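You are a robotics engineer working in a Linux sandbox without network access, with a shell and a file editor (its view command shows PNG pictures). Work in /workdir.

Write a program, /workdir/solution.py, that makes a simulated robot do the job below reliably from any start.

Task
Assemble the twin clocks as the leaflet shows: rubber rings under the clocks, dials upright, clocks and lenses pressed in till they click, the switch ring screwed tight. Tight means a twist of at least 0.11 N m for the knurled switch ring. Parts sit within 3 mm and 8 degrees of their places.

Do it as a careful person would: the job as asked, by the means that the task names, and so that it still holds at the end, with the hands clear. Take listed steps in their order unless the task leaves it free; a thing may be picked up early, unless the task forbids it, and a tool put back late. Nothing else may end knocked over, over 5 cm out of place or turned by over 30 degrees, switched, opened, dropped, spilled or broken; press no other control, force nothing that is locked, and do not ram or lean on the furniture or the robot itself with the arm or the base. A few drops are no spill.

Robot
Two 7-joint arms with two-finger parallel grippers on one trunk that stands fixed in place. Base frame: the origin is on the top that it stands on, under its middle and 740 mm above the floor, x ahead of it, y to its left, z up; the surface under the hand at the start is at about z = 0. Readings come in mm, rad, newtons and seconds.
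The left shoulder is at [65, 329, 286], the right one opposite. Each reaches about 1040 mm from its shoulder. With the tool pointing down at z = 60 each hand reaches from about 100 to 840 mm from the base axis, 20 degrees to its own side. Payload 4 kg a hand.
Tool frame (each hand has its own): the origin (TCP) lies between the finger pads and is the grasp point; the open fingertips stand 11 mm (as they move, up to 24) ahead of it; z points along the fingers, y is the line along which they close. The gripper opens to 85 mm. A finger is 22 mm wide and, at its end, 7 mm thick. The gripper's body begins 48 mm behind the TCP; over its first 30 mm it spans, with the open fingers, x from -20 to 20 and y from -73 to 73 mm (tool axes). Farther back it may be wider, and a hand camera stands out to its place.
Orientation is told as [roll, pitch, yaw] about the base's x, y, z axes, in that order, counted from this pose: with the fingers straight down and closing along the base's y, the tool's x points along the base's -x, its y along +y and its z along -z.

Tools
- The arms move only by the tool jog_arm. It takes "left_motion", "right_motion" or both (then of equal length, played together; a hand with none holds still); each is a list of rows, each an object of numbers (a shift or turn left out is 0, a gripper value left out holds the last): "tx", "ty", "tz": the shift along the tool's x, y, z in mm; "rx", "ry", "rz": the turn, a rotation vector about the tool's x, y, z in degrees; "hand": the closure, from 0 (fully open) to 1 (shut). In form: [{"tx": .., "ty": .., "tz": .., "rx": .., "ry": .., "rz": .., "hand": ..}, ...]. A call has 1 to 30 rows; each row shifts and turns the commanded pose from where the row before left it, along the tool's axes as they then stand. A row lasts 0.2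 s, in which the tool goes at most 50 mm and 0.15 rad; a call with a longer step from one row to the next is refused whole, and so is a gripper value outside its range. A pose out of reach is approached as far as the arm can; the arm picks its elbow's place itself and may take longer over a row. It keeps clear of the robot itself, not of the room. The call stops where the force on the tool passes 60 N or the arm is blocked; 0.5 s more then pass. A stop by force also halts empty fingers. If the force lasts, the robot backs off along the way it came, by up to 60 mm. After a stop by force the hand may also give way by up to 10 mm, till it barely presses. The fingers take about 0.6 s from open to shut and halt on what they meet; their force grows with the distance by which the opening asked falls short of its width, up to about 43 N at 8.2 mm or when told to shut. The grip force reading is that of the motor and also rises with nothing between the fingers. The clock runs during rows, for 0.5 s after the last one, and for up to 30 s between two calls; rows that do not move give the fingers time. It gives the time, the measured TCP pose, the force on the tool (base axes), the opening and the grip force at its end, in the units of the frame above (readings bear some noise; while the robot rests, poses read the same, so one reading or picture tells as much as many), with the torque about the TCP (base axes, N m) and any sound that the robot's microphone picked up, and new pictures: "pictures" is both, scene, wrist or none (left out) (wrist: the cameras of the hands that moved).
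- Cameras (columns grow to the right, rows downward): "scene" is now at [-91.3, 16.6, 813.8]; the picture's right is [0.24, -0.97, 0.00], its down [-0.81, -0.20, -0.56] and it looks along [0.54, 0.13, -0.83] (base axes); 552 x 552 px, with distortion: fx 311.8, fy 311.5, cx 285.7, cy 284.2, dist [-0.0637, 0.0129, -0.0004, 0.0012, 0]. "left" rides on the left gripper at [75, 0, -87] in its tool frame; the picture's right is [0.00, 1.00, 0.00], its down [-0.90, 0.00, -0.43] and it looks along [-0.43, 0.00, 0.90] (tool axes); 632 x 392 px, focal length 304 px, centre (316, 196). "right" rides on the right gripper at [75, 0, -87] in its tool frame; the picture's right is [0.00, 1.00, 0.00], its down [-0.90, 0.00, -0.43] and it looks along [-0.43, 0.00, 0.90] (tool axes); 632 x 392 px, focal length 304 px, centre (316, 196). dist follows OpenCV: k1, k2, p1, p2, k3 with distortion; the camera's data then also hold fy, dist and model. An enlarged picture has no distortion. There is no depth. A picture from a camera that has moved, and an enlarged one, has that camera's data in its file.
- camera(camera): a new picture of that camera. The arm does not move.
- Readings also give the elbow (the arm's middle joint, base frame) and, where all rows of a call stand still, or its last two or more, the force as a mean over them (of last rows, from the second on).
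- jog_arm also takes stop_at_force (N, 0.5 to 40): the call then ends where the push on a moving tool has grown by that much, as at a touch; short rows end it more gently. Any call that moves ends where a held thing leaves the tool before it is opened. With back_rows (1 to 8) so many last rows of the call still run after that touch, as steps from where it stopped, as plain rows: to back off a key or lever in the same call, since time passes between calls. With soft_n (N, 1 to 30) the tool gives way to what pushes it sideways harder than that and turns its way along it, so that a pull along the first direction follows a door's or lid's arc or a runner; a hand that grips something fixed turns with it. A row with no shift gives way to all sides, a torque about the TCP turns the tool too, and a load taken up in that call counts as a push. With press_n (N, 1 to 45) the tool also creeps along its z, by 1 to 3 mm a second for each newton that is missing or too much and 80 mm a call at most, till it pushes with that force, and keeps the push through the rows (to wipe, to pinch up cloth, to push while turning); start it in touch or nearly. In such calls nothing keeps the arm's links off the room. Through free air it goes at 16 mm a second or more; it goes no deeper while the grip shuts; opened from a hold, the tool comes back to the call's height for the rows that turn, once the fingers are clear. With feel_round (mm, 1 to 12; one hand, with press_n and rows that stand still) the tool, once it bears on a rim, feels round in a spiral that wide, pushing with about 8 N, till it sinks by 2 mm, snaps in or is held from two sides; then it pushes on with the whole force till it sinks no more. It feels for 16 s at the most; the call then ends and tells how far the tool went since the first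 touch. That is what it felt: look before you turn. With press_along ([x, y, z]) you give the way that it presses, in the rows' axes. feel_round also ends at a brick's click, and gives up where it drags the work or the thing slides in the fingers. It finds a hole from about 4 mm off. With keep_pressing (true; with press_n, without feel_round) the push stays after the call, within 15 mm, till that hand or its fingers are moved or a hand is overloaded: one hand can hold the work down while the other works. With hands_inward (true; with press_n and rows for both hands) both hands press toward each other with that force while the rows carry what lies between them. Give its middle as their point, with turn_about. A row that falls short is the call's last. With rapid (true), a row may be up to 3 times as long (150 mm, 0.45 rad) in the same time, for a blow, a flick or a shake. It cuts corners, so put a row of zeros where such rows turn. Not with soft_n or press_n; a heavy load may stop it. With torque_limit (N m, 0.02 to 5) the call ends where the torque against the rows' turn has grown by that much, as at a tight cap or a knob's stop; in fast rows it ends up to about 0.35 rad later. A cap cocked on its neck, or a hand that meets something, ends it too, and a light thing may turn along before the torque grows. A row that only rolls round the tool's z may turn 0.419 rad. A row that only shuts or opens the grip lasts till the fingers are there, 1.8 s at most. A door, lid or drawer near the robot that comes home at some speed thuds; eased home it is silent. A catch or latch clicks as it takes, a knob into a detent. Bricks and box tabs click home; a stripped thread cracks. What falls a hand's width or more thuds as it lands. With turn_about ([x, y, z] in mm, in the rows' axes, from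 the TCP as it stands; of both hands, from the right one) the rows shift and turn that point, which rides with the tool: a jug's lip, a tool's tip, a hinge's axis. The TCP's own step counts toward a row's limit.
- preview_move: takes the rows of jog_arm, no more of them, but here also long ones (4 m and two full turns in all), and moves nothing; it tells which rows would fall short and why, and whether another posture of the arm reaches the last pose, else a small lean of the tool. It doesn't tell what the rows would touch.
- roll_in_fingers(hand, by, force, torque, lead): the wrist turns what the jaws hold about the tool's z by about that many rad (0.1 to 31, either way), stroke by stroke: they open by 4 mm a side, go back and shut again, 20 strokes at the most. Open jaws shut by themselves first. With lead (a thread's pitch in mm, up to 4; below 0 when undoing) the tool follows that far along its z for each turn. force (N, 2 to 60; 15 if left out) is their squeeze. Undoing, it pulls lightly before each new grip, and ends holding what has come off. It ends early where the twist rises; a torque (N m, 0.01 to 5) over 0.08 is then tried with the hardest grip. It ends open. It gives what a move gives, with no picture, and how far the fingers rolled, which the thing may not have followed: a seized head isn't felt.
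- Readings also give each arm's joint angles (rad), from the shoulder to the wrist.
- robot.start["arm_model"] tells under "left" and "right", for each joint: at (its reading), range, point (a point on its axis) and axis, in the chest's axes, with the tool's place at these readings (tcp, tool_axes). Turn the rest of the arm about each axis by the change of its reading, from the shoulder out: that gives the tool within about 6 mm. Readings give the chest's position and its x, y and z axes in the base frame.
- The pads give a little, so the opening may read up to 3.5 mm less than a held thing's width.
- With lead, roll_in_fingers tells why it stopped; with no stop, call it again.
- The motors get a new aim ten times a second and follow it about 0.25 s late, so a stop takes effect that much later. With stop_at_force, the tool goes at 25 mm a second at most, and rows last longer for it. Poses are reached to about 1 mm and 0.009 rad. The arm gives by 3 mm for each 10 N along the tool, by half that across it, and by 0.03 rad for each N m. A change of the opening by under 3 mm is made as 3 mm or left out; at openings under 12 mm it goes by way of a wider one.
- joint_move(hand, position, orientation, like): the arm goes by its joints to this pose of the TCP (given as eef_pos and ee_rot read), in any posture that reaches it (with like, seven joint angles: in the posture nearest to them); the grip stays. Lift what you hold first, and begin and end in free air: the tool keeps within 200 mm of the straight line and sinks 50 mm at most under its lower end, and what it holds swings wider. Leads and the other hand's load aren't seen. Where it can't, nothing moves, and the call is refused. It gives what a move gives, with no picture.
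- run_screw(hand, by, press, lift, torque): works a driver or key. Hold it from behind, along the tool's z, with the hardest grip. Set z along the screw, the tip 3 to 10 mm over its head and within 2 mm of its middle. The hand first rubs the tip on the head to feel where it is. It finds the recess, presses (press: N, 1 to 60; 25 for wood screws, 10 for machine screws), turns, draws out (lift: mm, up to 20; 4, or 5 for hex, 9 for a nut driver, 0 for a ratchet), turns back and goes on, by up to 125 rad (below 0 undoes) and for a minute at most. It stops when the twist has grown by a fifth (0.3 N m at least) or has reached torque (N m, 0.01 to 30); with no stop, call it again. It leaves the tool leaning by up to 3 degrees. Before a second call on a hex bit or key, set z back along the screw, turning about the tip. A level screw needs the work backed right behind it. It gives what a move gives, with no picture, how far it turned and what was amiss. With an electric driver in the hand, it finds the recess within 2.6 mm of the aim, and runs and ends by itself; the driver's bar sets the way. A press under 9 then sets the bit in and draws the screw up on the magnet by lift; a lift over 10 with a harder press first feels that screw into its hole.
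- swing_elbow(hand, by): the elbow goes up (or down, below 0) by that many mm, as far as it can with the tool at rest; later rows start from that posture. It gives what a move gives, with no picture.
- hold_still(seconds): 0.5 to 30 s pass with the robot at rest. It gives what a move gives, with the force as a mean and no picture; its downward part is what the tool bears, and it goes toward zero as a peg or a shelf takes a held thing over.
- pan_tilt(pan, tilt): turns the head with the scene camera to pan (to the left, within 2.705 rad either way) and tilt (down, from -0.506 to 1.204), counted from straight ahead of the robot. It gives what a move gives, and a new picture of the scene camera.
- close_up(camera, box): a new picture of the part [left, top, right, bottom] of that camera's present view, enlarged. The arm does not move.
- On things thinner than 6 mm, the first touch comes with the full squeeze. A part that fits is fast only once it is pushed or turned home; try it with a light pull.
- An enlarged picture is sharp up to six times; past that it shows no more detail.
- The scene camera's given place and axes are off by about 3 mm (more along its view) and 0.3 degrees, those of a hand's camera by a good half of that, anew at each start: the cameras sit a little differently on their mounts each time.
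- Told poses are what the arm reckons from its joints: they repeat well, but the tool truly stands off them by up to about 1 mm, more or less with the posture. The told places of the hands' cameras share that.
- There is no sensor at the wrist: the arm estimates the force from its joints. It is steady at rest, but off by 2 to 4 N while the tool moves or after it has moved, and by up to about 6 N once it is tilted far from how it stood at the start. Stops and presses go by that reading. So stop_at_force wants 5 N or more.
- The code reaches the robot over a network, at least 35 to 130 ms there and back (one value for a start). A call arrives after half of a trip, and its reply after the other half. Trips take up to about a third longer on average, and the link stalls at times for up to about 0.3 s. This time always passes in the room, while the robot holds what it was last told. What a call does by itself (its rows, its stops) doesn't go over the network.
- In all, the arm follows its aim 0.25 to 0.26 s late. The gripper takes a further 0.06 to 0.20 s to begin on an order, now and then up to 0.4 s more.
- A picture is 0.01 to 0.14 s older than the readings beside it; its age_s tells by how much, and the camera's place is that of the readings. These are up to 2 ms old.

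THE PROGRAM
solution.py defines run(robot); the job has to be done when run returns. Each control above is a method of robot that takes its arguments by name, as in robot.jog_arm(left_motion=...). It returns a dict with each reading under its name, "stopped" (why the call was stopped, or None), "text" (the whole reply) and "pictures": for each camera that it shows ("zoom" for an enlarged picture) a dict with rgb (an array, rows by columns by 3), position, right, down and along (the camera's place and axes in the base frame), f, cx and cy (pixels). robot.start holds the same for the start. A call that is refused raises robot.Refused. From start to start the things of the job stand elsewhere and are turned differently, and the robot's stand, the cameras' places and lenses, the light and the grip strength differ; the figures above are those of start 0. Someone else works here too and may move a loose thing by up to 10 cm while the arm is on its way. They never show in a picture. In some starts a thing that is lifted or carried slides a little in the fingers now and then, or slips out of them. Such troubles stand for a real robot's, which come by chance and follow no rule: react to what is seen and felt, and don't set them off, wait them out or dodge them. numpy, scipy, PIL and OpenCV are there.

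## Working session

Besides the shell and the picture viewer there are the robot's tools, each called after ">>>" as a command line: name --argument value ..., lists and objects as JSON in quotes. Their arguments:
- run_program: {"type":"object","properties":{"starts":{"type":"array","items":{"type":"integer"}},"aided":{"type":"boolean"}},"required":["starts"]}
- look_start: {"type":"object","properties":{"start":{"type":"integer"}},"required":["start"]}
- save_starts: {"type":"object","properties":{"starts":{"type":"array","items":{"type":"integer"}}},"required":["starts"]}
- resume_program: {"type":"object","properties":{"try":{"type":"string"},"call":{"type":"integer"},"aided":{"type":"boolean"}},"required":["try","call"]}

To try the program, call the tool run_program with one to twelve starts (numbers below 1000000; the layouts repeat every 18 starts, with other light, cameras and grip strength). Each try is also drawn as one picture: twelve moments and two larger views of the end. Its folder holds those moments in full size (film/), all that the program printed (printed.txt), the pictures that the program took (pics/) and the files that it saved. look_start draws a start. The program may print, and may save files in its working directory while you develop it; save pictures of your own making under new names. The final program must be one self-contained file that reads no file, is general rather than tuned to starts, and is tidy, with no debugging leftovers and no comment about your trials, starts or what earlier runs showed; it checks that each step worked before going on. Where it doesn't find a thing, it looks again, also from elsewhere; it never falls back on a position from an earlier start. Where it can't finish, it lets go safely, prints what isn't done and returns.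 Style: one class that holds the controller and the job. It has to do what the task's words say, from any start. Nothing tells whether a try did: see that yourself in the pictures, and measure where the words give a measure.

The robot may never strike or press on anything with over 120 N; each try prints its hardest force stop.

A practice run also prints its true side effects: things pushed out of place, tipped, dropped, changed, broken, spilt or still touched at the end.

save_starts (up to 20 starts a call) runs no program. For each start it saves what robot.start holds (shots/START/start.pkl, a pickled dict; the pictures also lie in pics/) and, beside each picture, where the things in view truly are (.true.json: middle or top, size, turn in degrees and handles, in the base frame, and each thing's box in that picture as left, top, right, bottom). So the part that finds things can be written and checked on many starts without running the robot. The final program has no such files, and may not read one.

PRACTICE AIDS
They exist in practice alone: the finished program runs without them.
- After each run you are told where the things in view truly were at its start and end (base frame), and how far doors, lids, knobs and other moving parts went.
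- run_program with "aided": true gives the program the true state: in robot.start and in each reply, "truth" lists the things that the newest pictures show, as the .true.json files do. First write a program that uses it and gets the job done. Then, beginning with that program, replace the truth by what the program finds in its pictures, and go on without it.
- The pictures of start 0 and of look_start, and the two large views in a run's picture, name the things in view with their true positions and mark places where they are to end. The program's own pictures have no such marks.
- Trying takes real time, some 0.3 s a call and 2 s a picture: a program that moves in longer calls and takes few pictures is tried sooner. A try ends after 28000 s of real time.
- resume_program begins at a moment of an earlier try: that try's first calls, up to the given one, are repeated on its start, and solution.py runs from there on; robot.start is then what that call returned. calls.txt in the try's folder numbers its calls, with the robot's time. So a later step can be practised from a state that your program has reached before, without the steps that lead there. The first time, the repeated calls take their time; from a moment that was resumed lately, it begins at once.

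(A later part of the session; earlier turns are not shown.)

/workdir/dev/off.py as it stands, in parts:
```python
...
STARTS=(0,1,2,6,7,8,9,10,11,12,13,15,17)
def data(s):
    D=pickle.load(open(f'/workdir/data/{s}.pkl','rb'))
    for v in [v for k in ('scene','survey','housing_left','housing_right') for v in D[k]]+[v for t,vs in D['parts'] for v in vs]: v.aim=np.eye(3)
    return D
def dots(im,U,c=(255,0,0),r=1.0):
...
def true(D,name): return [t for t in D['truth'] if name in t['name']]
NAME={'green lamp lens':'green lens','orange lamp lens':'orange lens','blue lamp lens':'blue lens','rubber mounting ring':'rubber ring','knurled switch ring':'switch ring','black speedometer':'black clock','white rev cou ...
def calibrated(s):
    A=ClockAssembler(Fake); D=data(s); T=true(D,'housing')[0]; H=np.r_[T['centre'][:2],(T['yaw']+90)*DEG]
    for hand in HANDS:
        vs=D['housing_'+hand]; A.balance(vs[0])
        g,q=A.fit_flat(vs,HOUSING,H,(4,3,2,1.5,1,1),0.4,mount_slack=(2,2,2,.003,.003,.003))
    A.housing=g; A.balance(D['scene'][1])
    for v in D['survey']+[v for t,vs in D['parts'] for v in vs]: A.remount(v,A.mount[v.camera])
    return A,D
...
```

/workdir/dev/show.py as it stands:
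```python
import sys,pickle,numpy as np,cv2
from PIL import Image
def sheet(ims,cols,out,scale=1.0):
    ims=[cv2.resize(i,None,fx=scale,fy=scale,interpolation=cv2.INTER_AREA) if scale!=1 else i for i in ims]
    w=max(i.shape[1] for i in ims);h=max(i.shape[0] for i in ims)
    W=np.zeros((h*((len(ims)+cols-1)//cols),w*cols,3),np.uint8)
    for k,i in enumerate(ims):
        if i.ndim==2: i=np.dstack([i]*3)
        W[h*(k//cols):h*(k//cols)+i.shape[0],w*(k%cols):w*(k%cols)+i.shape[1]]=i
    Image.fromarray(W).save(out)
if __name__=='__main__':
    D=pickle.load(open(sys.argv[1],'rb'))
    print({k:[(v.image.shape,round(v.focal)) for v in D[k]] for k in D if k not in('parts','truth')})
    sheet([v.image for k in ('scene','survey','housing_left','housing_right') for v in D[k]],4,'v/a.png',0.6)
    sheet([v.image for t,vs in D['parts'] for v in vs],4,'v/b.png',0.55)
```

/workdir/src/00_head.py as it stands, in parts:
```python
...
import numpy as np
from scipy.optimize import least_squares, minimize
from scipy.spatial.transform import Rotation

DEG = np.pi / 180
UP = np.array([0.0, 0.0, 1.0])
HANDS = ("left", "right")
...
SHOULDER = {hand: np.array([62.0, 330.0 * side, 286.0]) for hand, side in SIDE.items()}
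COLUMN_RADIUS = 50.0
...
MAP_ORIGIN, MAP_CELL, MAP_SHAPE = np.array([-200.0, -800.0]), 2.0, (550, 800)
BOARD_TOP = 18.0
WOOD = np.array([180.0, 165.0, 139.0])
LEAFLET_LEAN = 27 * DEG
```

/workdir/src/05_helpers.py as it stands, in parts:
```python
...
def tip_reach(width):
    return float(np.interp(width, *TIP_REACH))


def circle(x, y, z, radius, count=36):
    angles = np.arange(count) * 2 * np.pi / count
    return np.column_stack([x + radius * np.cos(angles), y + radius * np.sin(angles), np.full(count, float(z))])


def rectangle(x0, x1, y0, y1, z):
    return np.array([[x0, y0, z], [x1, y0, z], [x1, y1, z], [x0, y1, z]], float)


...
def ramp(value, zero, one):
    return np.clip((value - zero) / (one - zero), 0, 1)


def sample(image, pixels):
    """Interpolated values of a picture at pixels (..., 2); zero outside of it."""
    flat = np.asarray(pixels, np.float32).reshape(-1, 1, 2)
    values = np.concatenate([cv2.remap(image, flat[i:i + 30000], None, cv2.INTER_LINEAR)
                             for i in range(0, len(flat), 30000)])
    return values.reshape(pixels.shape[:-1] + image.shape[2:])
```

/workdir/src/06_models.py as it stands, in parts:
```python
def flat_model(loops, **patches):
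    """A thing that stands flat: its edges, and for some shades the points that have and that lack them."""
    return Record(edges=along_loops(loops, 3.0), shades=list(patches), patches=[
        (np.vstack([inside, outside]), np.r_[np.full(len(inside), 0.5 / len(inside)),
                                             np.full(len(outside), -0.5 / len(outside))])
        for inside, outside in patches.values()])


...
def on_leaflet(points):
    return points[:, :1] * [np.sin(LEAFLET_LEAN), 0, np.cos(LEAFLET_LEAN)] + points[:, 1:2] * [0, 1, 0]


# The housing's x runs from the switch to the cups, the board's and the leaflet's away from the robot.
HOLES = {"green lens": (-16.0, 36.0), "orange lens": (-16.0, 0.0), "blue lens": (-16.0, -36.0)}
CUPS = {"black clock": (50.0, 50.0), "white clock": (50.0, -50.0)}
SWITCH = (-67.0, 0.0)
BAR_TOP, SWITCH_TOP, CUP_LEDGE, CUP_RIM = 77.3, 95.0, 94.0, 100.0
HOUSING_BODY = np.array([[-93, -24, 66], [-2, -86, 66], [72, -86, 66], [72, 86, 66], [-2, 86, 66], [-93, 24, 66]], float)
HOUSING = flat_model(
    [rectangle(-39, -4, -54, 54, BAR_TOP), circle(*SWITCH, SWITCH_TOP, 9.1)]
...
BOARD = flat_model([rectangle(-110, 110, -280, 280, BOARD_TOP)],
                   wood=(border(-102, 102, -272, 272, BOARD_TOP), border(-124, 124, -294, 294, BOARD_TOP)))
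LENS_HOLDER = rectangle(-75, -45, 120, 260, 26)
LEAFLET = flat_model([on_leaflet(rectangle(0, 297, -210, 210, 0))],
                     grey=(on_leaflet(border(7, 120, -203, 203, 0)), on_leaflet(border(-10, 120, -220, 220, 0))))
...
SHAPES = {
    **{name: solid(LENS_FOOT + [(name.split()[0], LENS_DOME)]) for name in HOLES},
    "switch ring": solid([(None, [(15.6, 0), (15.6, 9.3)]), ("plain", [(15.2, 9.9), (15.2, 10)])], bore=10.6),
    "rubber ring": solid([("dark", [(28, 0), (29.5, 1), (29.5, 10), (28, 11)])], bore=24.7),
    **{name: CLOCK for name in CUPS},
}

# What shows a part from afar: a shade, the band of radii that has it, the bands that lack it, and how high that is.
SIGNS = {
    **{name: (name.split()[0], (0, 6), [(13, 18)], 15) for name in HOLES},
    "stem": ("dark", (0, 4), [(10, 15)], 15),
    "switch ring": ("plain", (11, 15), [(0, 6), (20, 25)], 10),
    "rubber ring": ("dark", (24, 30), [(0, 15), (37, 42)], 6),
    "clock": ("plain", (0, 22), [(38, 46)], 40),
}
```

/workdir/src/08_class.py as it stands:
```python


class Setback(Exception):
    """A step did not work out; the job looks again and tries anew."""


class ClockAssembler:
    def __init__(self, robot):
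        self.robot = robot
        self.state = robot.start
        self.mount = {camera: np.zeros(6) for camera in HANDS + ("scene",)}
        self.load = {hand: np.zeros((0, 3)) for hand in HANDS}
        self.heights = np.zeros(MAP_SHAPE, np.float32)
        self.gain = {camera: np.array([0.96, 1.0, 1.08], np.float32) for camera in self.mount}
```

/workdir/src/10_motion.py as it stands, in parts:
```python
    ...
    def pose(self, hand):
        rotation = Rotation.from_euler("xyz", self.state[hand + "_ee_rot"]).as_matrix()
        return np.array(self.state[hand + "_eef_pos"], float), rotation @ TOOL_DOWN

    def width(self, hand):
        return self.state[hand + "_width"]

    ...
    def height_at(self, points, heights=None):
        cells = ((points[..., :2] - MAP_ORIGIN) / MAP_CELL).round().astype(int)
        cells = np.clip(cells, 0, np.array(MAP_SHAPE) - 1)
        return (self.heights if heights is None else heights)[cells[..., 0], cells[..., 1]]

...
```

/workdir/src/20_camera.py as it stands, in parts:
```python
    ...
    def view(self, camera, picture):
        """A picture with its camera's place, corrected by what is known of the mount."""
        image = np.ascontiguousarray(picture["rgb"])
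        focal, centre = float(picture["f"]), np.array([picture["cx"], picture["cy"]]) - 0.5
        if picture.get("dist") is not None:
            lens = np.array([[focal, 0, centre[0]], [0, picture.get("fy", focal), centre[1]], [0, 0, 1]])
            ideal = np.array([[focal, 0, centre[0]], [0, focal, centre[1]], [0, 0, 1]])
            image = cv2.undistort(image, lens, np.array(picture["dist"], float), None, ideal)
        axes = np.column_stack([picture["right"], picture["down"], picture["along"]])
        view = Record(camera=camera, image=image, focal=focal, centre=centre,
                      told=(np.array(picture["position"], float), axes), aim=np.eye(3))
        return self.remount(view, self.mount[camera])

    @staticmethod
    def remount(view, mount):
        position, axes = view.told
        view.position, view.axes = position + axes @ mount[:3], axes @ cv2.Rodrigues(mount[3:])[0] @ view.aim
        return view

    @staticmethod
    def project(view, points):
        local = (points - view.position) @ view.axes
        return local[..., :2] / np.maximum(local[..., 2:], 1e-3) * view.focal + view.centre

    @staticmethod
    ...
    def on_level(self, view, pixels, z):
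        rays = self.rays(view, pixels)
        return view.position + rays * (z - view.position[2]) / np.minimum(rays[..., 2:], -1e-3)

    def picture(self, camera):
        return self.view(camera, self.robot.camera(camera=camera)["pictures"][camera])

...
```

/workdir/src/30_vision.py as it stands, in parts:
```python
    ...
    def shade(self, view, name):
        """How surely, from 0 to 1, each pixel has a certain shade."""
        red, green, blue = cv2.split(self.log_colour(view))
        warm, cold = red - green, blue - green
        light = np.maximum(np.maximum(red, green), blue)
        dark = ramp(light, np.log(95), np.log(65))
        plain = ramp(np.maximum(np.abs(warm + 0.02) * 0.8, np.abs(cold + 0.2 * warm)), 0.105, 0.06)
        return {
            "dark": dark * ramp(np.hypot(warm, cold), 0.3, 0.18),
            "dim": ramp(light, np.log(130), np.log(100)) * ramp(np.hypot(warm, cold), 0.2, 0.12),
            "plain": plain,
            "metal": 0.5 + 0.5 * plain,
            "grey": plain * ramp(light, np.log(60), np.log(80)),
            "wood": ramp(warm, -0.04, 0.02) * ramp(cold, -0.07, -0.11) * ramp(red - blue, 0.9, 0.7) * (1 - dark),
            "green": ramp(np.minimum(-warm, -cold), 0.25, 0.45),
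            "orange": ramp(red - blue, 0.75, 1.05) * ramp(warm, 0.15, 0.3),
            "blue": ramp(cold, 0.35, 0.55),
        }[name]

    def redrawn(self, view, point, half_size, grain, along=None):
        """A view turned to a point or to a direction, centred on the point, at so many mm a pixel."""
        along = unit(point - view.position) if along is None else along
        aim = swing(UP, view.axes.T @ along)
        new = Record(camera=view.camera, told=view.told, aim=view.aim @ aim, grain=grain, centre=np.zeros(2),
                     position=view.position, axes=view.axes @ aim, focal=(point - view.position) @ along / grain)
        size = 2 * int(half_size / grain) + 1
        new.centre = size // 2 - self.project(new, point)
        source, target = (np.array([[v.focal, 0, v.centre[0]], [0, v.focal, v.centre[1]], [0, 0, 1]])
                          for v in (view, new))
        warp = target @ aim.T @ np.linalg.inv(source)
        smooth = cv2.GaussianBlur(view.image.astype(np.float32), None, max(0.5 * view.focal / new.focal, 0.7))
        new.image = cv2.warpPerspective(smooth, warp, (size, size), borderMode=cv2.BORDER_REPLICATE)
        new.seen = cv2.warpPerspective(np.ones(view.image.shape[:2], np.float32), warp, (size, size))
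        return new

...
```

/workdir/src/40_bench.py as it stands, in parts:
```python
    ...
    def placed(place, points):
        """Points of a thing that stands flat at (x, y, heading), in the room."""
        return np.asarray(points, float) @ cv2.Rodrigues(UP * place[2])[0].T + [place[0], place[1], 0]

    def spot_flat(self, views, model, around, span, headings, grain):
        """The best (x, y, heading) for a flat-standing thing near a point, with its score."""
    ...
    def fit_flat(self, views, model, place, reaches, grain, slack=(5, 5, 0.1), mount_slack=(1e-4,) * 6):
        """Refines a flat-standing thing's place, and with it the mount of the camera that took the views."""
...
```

View /workdir/v/a.png

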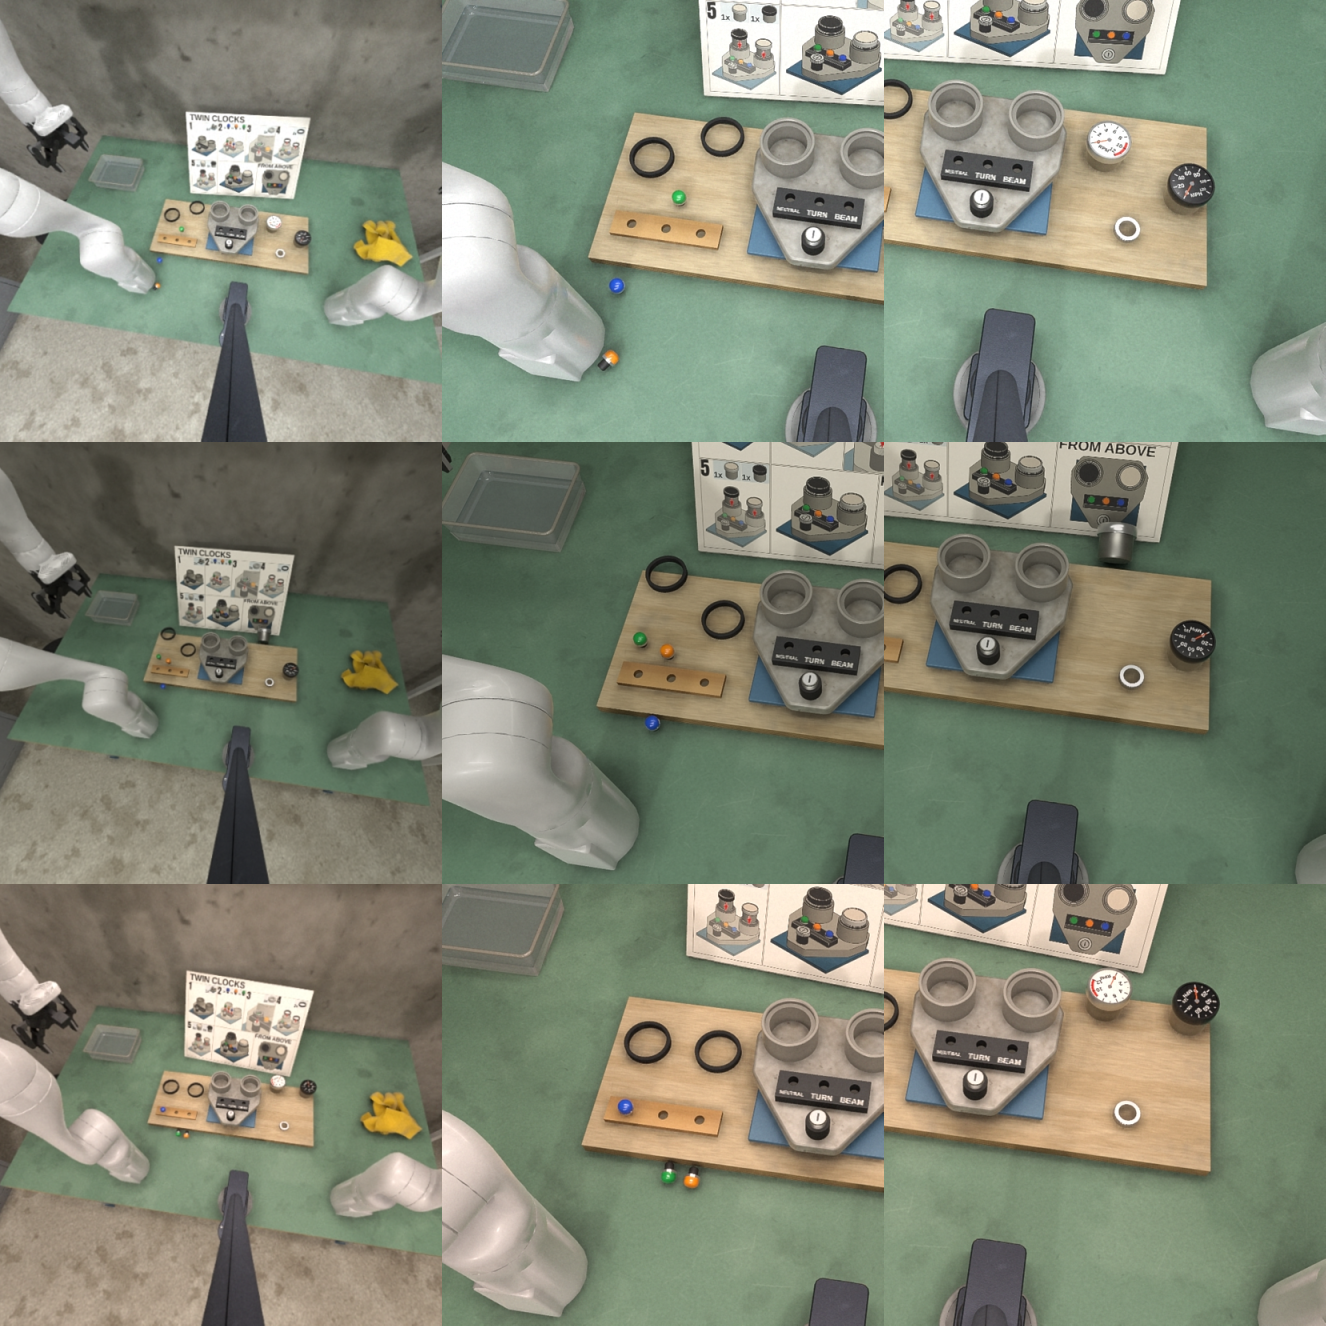

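```bash
cd /workdir
python - <<'EOF'
import re
p='/workdir/src/20_camera.py'; s=open(p).read()
s=s.replace("""        view = Record(camera=camera, image=image, focal=focal, centre=centre,
                      told=(np.array(picture["position"], float), axes), aim=np.eye(3))
        return self.remount(view, self.mount[camera])
""","""        view = Record(camera=camera, image=image, focal=focal, centre=centre, seen=np.ones(image.shape[:2], np.float32),
                      told=(np.array(picture["position"], float), axes), aim=np.eye(3))
        self.remount(view, self.mount[camera])
        if camera not in HANDS:
            return view
        position, rotation = self.pose(camera)
        return self.masked(view, [finger @ rotation.T + position for finger in self.finger_hulls(self.width(camera))])

    def masked(self, view, bodies):
        \"\"\"A view without what lies within the outlines of some convex bodies.\"\"\"
        view = Record(**{**vars(view), "seen": view.seen.copy()})
        for points in bodies:
            pixels = np.clip(self.project(view, points), -1e5, 1e5).round().astype(np.int32)
            cv2.fillConvexPoly(view.seen, cv2.convexHull(pixels), 0)
        return view
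""")
open(p,'w').write(s)
p='/workdir/src/30_vision.py'; s=open(p).read()
s=s.replace("cv2.warpPerspective(np.ones(view.image.shape[:2], np.float32), warp, (size, size))","cv2.warpPerspective(view.seen, warp, (size, size))")
s=s.replace("""        return {
            "dark\"""","""        wood = ramp(warm, -0.04, 0.02) * ramp(cold, -0.07, -0.11) * ramp(red - blue, 0.9, 0.7) * (1 - dark)
        mat = ramp(warm, -0.08, -0.14) * ramp(np.minimum(-warm, -cold), 0.45, 0.33) * ramp(cold, 0.1, 0.03)
        return {
            "dark\"""")
s=s.replace(""""wood": ramp(warm, -0.04, 0.02) * ramp(cold, -0.07, -0.11) * ramp(red - blue, 0.9, 0.7) * (1 - dark),""",""""wood": wood,
            "bare": np.maximum(wood, mat),""")
open(p,'w').write(s)
p='/workdir/src/10_motion.py'; s=open(p).read()
s=s.replace("""    @staticmethod
    def hand_points(width):""","""    @staticmethod
    def finger_hulls(width):
        \"\"\"Convex bodies, in the tool's frame, that hold the fingers.\"\"\"
        tip = tip_reach(width)
        pad, knuckle = [(12, 8, tip + 1), (12, 11, tip - 38)], [(15, 14, tip - 36), (21, 34, -48)]
        return [np.array([(x, side * (width / 2 + y), z) for half, out, z in piece
                          for x in (-half, half) for y in (-0.5, out)])
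                for side in (1, -1) for piece in (pad, knuckle)]

    @staticmethod
    def hand_points(width):""")
open(p,'w').write(s)
p='/workdir/dev/off.py'; s=open(p).read()
s=s.replace(": v.aim=np.eye(3)\n",": v.aim=np.eye(3); v.seen=np.ones(v.image.shape[:2],np.float32)\n    for v in D['survey']: v.seen[232:]=0\n")
open(p,'w').write(s)
EOF
cat > dev/t2.py <<'EOF'
from off import *
ims=[]
for s in (0,7,2,13):
    A,D=calibrated(s)
    for v in D['scene'][1:]:
        b=A.shade(v,'bare')[...,None]
        ims.append((v.image*(1-b*.0)*(0.35+0.65*b)+(1-b)*[150,0,150]).clip(0,255).astype(np.uint8))
sheet(ims,4,'v/a.png',0.65)
EOF
python dev/t2.py
```

```text
(no output)
```

View /workdir/v/a.png

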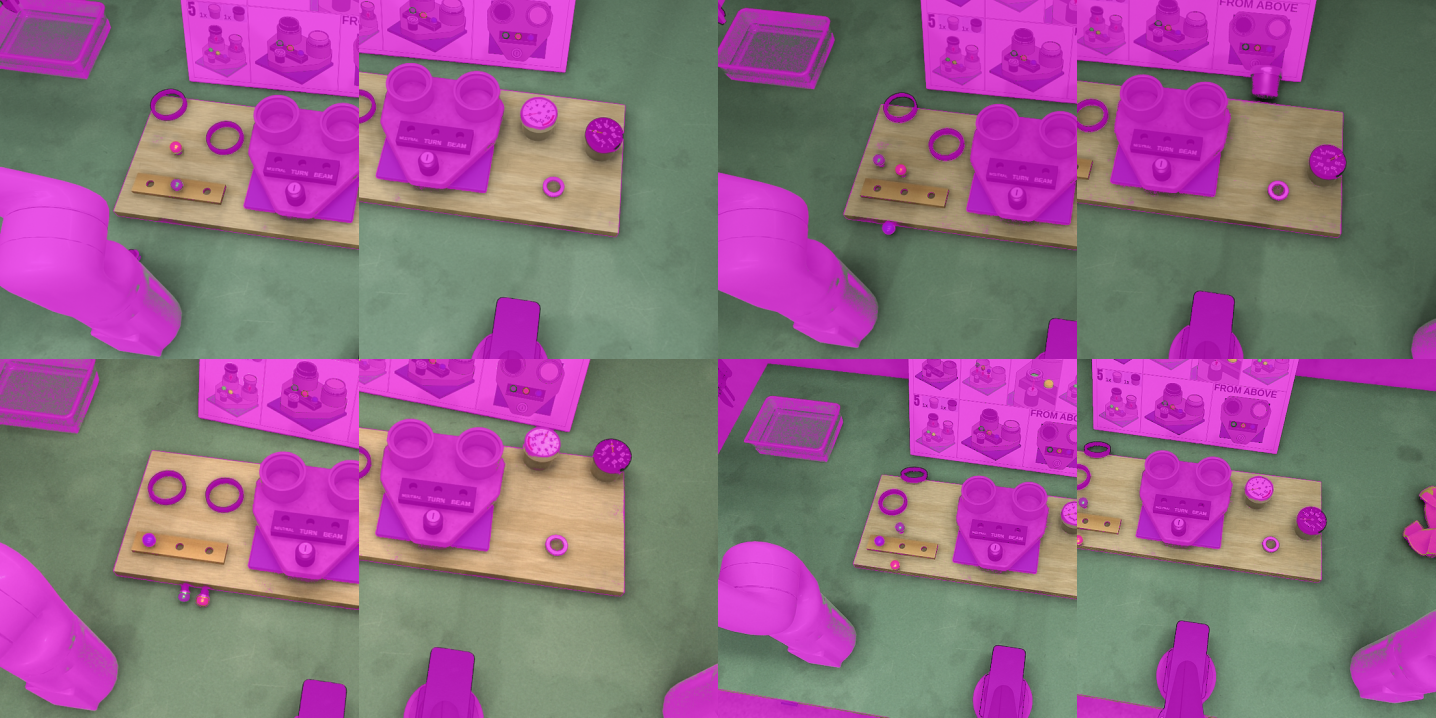

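```bash
cd /workdir && python - <<'EOF'
p='/workdir/src/30_vision.py'; s=open(p).read()
s=s.replace(""""bare": np.maximum(wood, mat),""",""""taken": 1 - np.maximum(wood, mat),""")
open(p,'w').write(s)
p='/workdir/src/06_models.py'; s=open(p).read()
i=s.index("# What shows a part from afar")
s=s[:i]+'''# What shows a part from afar: a shade, the band of radii that has it, the bands that lack it, and how high that is.
STEM_SIGN = ("taken", (0, 7), [(15, 20)], 12)
SIGNS = {
    **{name: [(name.split()[0], (0, 6), [(13, 18)], 15), STEM_SIGN] for name in HOLES},
    "switch ring": [("taken", (11, 15), [(0, 6), (20, 25)], 8)],
    "rubber ring": [("dark", (23, 30), [(0, 12), (37, 42)], 6)],
    **{name: [("taken", (0, 22), [(38, 46)], 36)] for name in CUPS},
}
'''
s=s.replace('''HOUSING = flat_model(''','''HOUSING_BLOCKS = ([rectangle(-93, 90, -92, 92, 26), HOUSING_BODY, rectangle(-39, -4, -54, 54, BAR_TOP),
                   circle(*SWITCH, SWITCH_TOP, 13)] + [circle(*cup, CUP_RIM, 35) for cup in CUPS.values()])
HOUSING = flat_model(''')
open(p,'w').write(s)
EOF
cat > src/45_survey.py <<'EOF'
    def fixtures(self):
        """Outlines, at their tops, of the housing with what is fitted to it."""
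        fitted = [circle(*seat.at, seat.foot + SHAPES[seat.part].height, SHAPES[seat.part].radius)
                  for seat in self.fitted]
        return [self.placed(self.housing, block) for block in HOUSING_BLOCKS + fitted]

    def leaflet_sheet(self):
        return self.placed(self.leaflet, on_leaflet(rectangle(0, 297, -212, 212, 0)))

    def draw_maps(self):
        """The heights of what stands fixed, and those that a travelling hand keeps above."""
        def raised(heights, tops):
            for top in tops:
                cells = ((top[:, :2] - MAP_ORIGIN) / MAP_CELL * 16).round().astype(np.int32)[:, ::-1]
                layer = cv2.fillConvexPoly(np.zeros_like(heights), cv2.convexHull(cells.copy()), top[0, 2], shift=4)
                heights = np.maximum(heights, layer)
            return heights

        slope = np.tan(LEAFLET_LEAN)
        bench = [self.placed(self.board, top) for top in (rectangle(-110, 110, -280, 280, BOARD_TOP), LENS_HOLDER)]
        bench += [self.placed(self.leaflet, rectangle(z * slope - 3, 180, -214, 214, z)) for z in range(4, 272, 4)]
        bench = raised(np.zeros(MAP_SHAPE, np.float32), bench + self.fixtures())
        margin = cv2.getStructuringElement(cv2.MORPH_ELLIPSE, (9, 9))
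        self.heights = raised(bench, ROBOT_BLOCKS)
        self.airspace = np.maximum(self.heights, np.maximum(cv2.dilate(bench, margin), CLUTTER_HEIGHT))

    def sightings(self, view, sign, on_housing):
        """Points where a view shows a sign of a part, each with how well it does."""
        shade, band, lacking, lift = sign
        bodies = [self.leaflet_sheet()]
        bodies += [np.vstack([top, top * [1, 1, 0]]) for top in ROBOT_BLOCKS[:2] + self.fixtures() * (not on_housing)]
        grain, middle = 1.5, np.array(view.image.shape[1::-1]) / 2
        middle = self.on_level(view, middle, BOARD_TOP + lift)
        top = self.redrawn(self.masked(view, bodies), middle, 400, grain, -UP)
        layer = self.shade(top, shade) * top.seen

        def share(inner, outer):
            steps = np.arange(-round(outer / grain), round(outer / grain) + 1) * grain
            radii = np.hypot(steps, steps[:, None])
            kernel = ((radii >= inner) & (radii <= outer)).astype(np.float32)
            has, seen = (cv2.filter2D(image, -1, kernel / kernel.sum()) for image in (layer, top.seen))
            return has / np.maximum(seen, 0.6), seen

        score = share(*band)[0]
        for has, seen in (share(*other) for other in lacking):
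            score -= has + 0.3 * (1 - seen)
        peaks = (score >= cv2.dilate(score, np.ones((17, 17), np.uint8))) & (score > 0.18)
        found = []
        for row, column in zip(*np.nonzero(peaks)):
            ray = self.on_level(top, (column, row), np.arange(135.0, 0, -2)[:, None])
            point = ray[np.argmax(ray[:, 2] <= np.minimum(self.height_at(ray), CUP_RIM) + lift)]
            if ((BENCH_AREA[0] < point[:2]) & (point[:2] < BENCH_AREA[1])).all():
                darkness = sample(self.shade(top, "dim"), self.project(top, point + circle(0, 0, 8, 10))).mean()
                found.append(Record(point=point, score=float(score[row, column]), darkness=darkness))
        return found

EOF
python - <<'EOF'
p='/workdir/src/06_models.py'; s=open(p).read()
s=s.replace('''# The housing's x runs''','''ROBOT_BLOCKS = [circle(*SHOULDER[hand][:2], 390, COLUMN_RADIUS) for hand in HANDS]
ROBOT_BLOCKS += [circle(-20, 0, 800, 50), rectangle(-20, 72, -32, 32, 90)]

# The housing's x runs''')
open(p,'w').write(s)
p='/workdir/src/00_head.py'; s=open(p).read()
s=s.replace("BOARD_TOP = 18.0\n","BENCH_AREA = np.array([[-40.0, -560.0], [640.0, 740.0]])\nCLUTTER_HEIGHT = 70.0\nBOARD_TOP = 18.0\n").replace("from scipy.optimize import least_squares, minimize\n","")
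open(p,'w').write(s)
p='/workdir/src/08_class.py'; s=open(p).read()
s=s.replace("        self.gain =","        self.fitted = []\n        self.gain =")
open(p,'w').write(s)
EOF
cat >> dev/off.py <<'EOF'
def benched(s):
    A,D=calibrated(s); full=D['scene'][0]; zs=D['scene'][1:]
    h,q=A.fit_flat(zs,HOUSING,A.housing,(7,6,4,3,2,1.5),0.8,slack=(1e-3,1e-3,1e-5),mount_slack=(3,3,4,.005,.005,.005))
    A.remount(full,A.mount['scene'])
    A.board,sc=A.spot_flat([full],BOARD,[300,60],200,np.arange(-30,31,3)*DEG,4)
    A.board,qb=A.fit_flat(zs,BOARD,A.board,(10,7,5,3,2),1.0)
    A.leaflet,sl=A.spot_flat([full],LEAFLET,A.placed(A.board,[190,0,0]),200,A.board[2]+np.arange(-24,25,3)*DEG,4)
    A.leaflet,ql=A.fit_flat([full]+zs,LEAFLET,A.leaflet,(10,7,5,3),1.5)
    A.draw_maps(); A.q=(q,qb,ql)
    return A,D
EOF
cat > dev/t2.py <<'EOF'
from off import *
for s in STARTS:
    t0=time.time(); A,D=benched(s)
    b=true(D,'board')[0]; l=true(D,'leaflet')[0]
    lc=A.placed(A.leaflet,on_leaflet(np.array([[148.5,0,0.]])))[0]
    print(s,np.array(A.q),'board',A.board[:2]-b['centre'][:2],'%.1f'%(A.board[2]/DEG-b['yaw']-90),'leaf',lc-l['centre'],'%.1f'%(A.leaflet[2]/DEG),l['yaw'],'%.1fs'%(time.time()-t0))
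    for n in SIGNS:
        if n=='white clock': continue
        T=[np.array(t['centre']) for t in D['truth'] if NAME.get(t['name'],'')==n or ('clock' in n and 'clock' in NAME.get(t['name'],''))]
        out=[];bad=False
        for vs in (D['scene'][1:],D['survey']):
            F=sorted([f for v in vs for f in A.sightings(v,SIGNS[n][0],False)],key=lambda f:-f.score)
            hit=[max([f.score for f in F if np.linalg.norm(f.point-c)<20],default=0) for c in T]
            false=[f for f in F if min(np.linalg.norm(f.point-c) for c in T)>30]
            worst=max([f.score for f in false],default=0)
            err=[min([np.linalg.norm(f.point-c) for f in F],default=99) for c in T]
            bad|=min(hit)<worst+0.1
            out.append('hit %s err %s false %.2f %s'%(np.array(hit),np.round(err),worst,false[0].point.round() if false else ''))
        if bad: print('   ',n,' | '.join(out))
EOF
python dev/t2.py
```

```text
0 [0.84 0.52 0.4 ] board [-0.34  0.05] 0.0 leaf [-25.99  -1.34  -0.69] 1.7 -88.0 1.5s
    blue lens hit [0] err [99] false 0.00  | hit [0] err [99] false 0.00 
1 [0.86 0.56 0.43] board [-1.29 -0.8 ] -0.1 leaf [-26.15  -1.82  -0.69] -0.8 -91.0 1.2s
2 [0.86 0.5  0.37] board [0.03 0.76] 0.1 leaf [-25.49   2.68  -0.69] -4.6 -95.0 1.3s
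    orange lens hit [0.73] err [11.] false 0.00  | hit [0.43] err [8.] false 0.41 [ 316. -444.   15.]
    black clock hit [0.97 0.84] err [11. 12.] false 0.90 [ 48.   5. 125.] | hit [0.97 0.99] err [11. 11.] false 0.66 [ 318. -406.   35.]
6 [0.85 0.63 0.5 ] board [-0.67  1.14] 0.3 leaf [-27.45  -2.15  -0.69] 5.3 -85.0 1.2s
7 [0.84 0.54 0.38] board [-0.94  0.73] 0.2 leaf [-26.8    0.73  -0.69] 1.4 -89.0 1.1s
    black clock hit [0.97 0.8 ] err [15.  5.] false 0.82 [ 38.   6. 125.] | hit [0.98 0.81] err [12.  8.] false 0.66 [ 318. -359.   35.]
8 [0.88 0.54 0.42] board [-0.04 -0.35] -0.2 leaf [-26.53  -2.12  -0.69] 4.7 -85.0 1.2s
    rubber ring hit [0.87 0.  ] err [  1. 132.] false 0.33 [ 325. -197.   23.] | hit [0.8  0.33] err [2. 8.] false 0.22 [ 315. -198.   23.]
9 [0.85 0.54 0.39] board [-1.09 -0.34] -0.1 leaf [-26.7    0.74  -0.69] -5.9 -96.0 1.1s
    black clock hit [0.97 0.82] err [12. 13.] false 0.77 [  1.  21. 135.] | hit [0.99 0.85] err [11.  7.] false 0.64 [ 269. -311.   35.]
10 [0.89 0.59 0.43] board [-1.04  0.76] 0.2 leaf [-26.86   2.53  -0.69] -1.3 -92.0 1.3s
11 [0.79 0.56 0.45] board [-0.19  0.8 ] 0.0 leaf [-25.67   0.48  -0.69] 1.7 -88.0 1.3s
    rubber ring hit [0.87 0.  ] err [ 1. 81.] false 0.29 [ 400. -102.   23.] | hit [0.87 0.31] err [ 1. 17.] false 0.36 [ 394. -106.   23.]
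12 [0.4  0.47 0.44] board [ 3.64 -1.1 ] -0.1 leaf [-22.78  -2.15  -0.69] 4.7 -85.0 1.1s
13 [0.88 0.59 0.48] board [-0.23 -0.36] 0.1 leaf [-25.8    0.69  -0.69] -0.7 -91.0 1.2s
    rubber ring hit [0.91 0.  ] err [ 1. 85.] false 0.23 [ 330. -208.   23.] | hit [0.91 0.23] err [ 2. 15.] false 0.22 [394. 320.  23.]
15 [0.89 0.54 0.41] board [-0.37  0.54] 0.1 leaf [-25.57   0.07  -0.69] -1.3 -91.0 1.2s
    orange lens hit [0] err [99] false 0.00  | hit [0.24] err [11.] false 0.43 [ 311. -443.   15.]
17 [0.87 0.61 0.47] board [-0.    1.43] -0.1 leaf [-25.65   0.87  -0.69] 1.0 -89.0 1.2s
    rubber ring hit [0.88 0.  ] err [  1. 112.] false 0.24 [394. -93.  23.] | hit [0.82 0.24] err [ 1. 17.] false 0.32 [389. -96.  23.]
```

```bash
cd /workdir && python - <<'EOF'
p='/workdir/src/45_survey.py'; s=open(p).read()
s=s.replace("""        bodies = [self.leaflet_sheet()]
        bodies += [np.vstack([top, top * [1, 1, 0]]) for top in ROBOT_BLOCKS[:2] + self.fixtures() * (not on_housing)]
""","""        blocks = ROBOT_BLOCKS + ([] if on_housing else self.fixtures())
        bodies = [self.leaflet_sheet()] + [np.vstack([np.minimum(top, [1e4, 1e4, 300]), top * [1, 1, 0]]) for top in blocks]
""")
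s=s.replace("""        layer = self.shade(top, shade) * top.seen

        def share(inner, outer):""","""
        def share(name, inner, outer):""")
s=s.replace("for image in (layer, top.seen))","\n                         for image in (self.shade(top, name) * top.seen, top.seen))").replace(") \n",")\n")
s=s.replace("""        score = share(*band)[0]
        for has, seen in (share(*other) for other in lacking):
            score -= has + 0.3 * (1 - seen)""","""        score = share(shade, *band)[0]
        for has, seen in (share(shade if on_housing else "taken", *other) for other in lacking):
            score -= 0.7 * has + 0.3 * (1 - seen)""")
s=s.replace("(score > 0.18)","(score > 0.12)")
open(p,'w').write(s)
p='/workdir/src/06_models.py'; s=open(p).read()
s=s.replace("""[("dark", (23, 30), [(0, 12), (37, 42)], 6)]""","""[("dark", (23, 30), [(0, 12), (37, 42)], 6), ("dark", (0, 26), [(36, 42)], 16)]""")
s=s.replace("""[(name.split()[0], (0, 6), [(13, 18)], 15), STEM_SIGN]""","""[(name.split()[0], (0, 6), [(16, 22)], 15), STEM_SIGN]""")
open(p,'w').write(s)
p='/workdir/dev/off.py'; s=open(p).read()
s=s.replace("    h,q=A.fit_flat(zs","""    h,_=A.spot_flat(zs,HOUSING,A.housing,30,A.housing[2]+np.arange(-6,7,3)*DEG,1.5)
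    A.mount['scene'][:3]+=np.r_[A.housing[:2]-h[:2],0]@zs[0].told[1]
    for v in zs: A.remount(v,A.mount['scene'])
    h,q=A.fit_flat(zs""")
open(p,'w').write(s)
EOF
cat > dev/t2.py <<'EOF'
from off import *
for s in STARTS:
    t0=time.time(); A,D=benched(s)
    b=true(D,'board')[0]
    print(s,np.array(A.q),'board',A.board[:2]-b['centre'][:2],'%.1f'%(A.board[2]/DEG-b['yaw']-90))
    for n in SIGNS:
        if n=='white clock': continue
        T=[np.array(t['centre']) for t in D['truth'] if NAME.get(t['name'],'')==n or ('clock' in n and 'clock' in NAME.get(t['name'],''))]
        for k,sign in enumerate(SIGNS[n]):
          out=[];bad=False
          for vs in (D['scene'][1:],D['survey']):
            F=sorted([f for v in vs for f in A.sightings(v,sign,False)],key=lambda f:-f.score)
            hit=[max([f.score for f in F if np.linalg.norm(f.point-c)<20],default=0) for c in T]
            false=[f for f in F if min(np.linalg.norm(f.point-c) for c in T)>30]
            worst=max([f.score for f in false],default=0)
            err=[min([np.linalg.norm(f.point-c) for f in F],default=99) for c in T]
            bad|=min(hit)<worst+0.1
            out.append('hit %s err %s false %s'%(np.array(hit),np.round(err),[(round(f.score,2),*f.point.round().astype(int).tolist()) for f in false[:3]]))
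          if bad or k: print('   ',n,k,' | '.join(out))
          if not bad: break
EOF
python dev/t2.py
```

```text
0 [0.83 0.52 0.39] board [-0.38  0.48] 0.0
    blue lens 0 hit [0] err [99] false [] | hit [0] err [99] false []
    blue lens 1 hit [0] err [68.] false [(0.86, 328, 363, 29), (0.83, 263, 341, 37), (0.77, 430, 412, 29)] | hit [1.] err [1.] false [(0.9, 328, 363, 29), (0.88, 263, 340, 37), (0.88, 263, 341, 37)]
1 [0.86 0.56 0.42] board [-1.19 -0.82] -0.1
2 [0.86 0.49 0.37] board [0.12 1.12] 0.1
6 [0.85 0.63 0.49] board [-0.77  1.02] 0.2
7 [0.84 0.54 0.39] board [-1.02  0.18] 0.2
    black clock 0 hit [0.98 0.82] err [15.  5.] false [(0.7, 221, 563, 35), (0.62, 579, 639, 35), (0.61, 579, 617, 35)] | hit [0.98 0.82] err [12.  8.] false [(0.75, 318, -361, 35), (0.59, 391, -393, 35), (0.39, 320, -446, 35)]
8 [0.88 0.55 0.42] board [-0.11  0.1 ] -0.2
    rubber ring 0 hit [0.84 0.  ] err [ 1. 37.] false [(0.18, 327, -196, 23), (0.14, 333, 239, 23), (0.12, 414, 257, 5)] | hit [0.78 0.35] err [ 2. 16.] false [(0.23, 310, -205, 23), (0.21, 317, -200, 23), (0.17, 300, 332, 23)]
    rubber ring 1 hit [0.22 0.61] err [ 9. 15.] false [(0.61, 318, -194, 33)] | hit [0.21 0.64] err [9. 6.] false [(0.79, 313, -208, 33), (0.67, 313, -202, 33), (0.67, 317, -200, 33)]
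9 [0.85 0.54 0.4 ] board [-1.25 -0.63] -0.1
10 [0.9  0.59 0.45] board [-1.02  1.24] 0.2
11 [0.79 0.56 0.44] board [-0.09  0.27] 0.0
    rubber ring 0 hit [0.86 0.  ] err [ 1. 27.] false [(0.21, 411, 393, 23), (0.21, 402, 355, 23), (0.18, 484, 374, 5)] | hit [0.87 0.31] err [ 1. 20.] false [(0.23, 401, 355, 23), (0.21, 412, 392, 23), (0.2, 402, 357, 23)]
    rubber ring 1 hit [0.22 0.64] err [11. 17.] false [(0.63, 392, -101, 33)] | hit [0.24 0.67] err [10.  6.] false [(0.74, 392, -122, 33), (0.55, 387, -103, 33), (0.52, 384, -104, 33)]
12 [0.84 0.51 0.4 ] board [-1.33  0.15] -0.1
13 [0.87 0.6  0.47] board [-0.17 -0.47] 0.1
    rubber ring 0 hit [0.91 0.26] err [ 1. 18.] false [(0.23, 403, 256, 23), (0.23, 402, 253, 23), (0.2, 411, 292, 23)] | hit [0.91 0.42] err [ 2. 18.] false [(0.24, 402, 256, 23), (0.24, 317, -215, 23), (0.23, 394, 320, 23)]
    rubber ring 1 hit [0.24 0.66] err [10.  5.] false [(0.63, 324, -206, 33)] | hit [0.27 0.66] err [10.  5.] false [(0.79, 318, -217, 33), (0.68, 315, -206, 33), (0.49, 319, -213, 33)]
15 [0.89 0.54 0.41] board [-0.37  0.54] 0.1
    orange lens 0 hit [0] err [99] false [] | hit [0.24] err [11.] false []
    orange lens 1 hit [1.] err [1.] false [(1.0, 261, 282, 37), (0.88, 302, 221, 29), (0.88, 302, 219, 29)] | hit [0.99] err [2.] false [(1.0, 263, 283, 37), (1.0, 261, 283, 37), (1.0, 256, 285, 37)]
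17 [0.87 0.61 0.49] board [-0.02  0.92] -0.1
    rubber ring 0 hit [0.88 0.  ] err [ 1. 38.] false [(0.16, 397, -93, 23), (0.13, 396, 318, 23), (0.12, 387, 290, 23)] | hit [0.82 0.  ] err [ 1. 21.] false [(0.2, 384, 405, 23), (0.18, 449, 310, 5), (0.18, 384, -100, 23)]
    rubber ring 1 hit [0.24 0.66] err [11. 15.] false [(0.71, 386, -90, 33), (0.14, 320, 353, 33)] | hit [0.22 0.51] err [ 9. 13.] false [(0.59, 378, -93, 33), (0.58, 381, -93, 33), (0.51, 385, -105, 33)]
```

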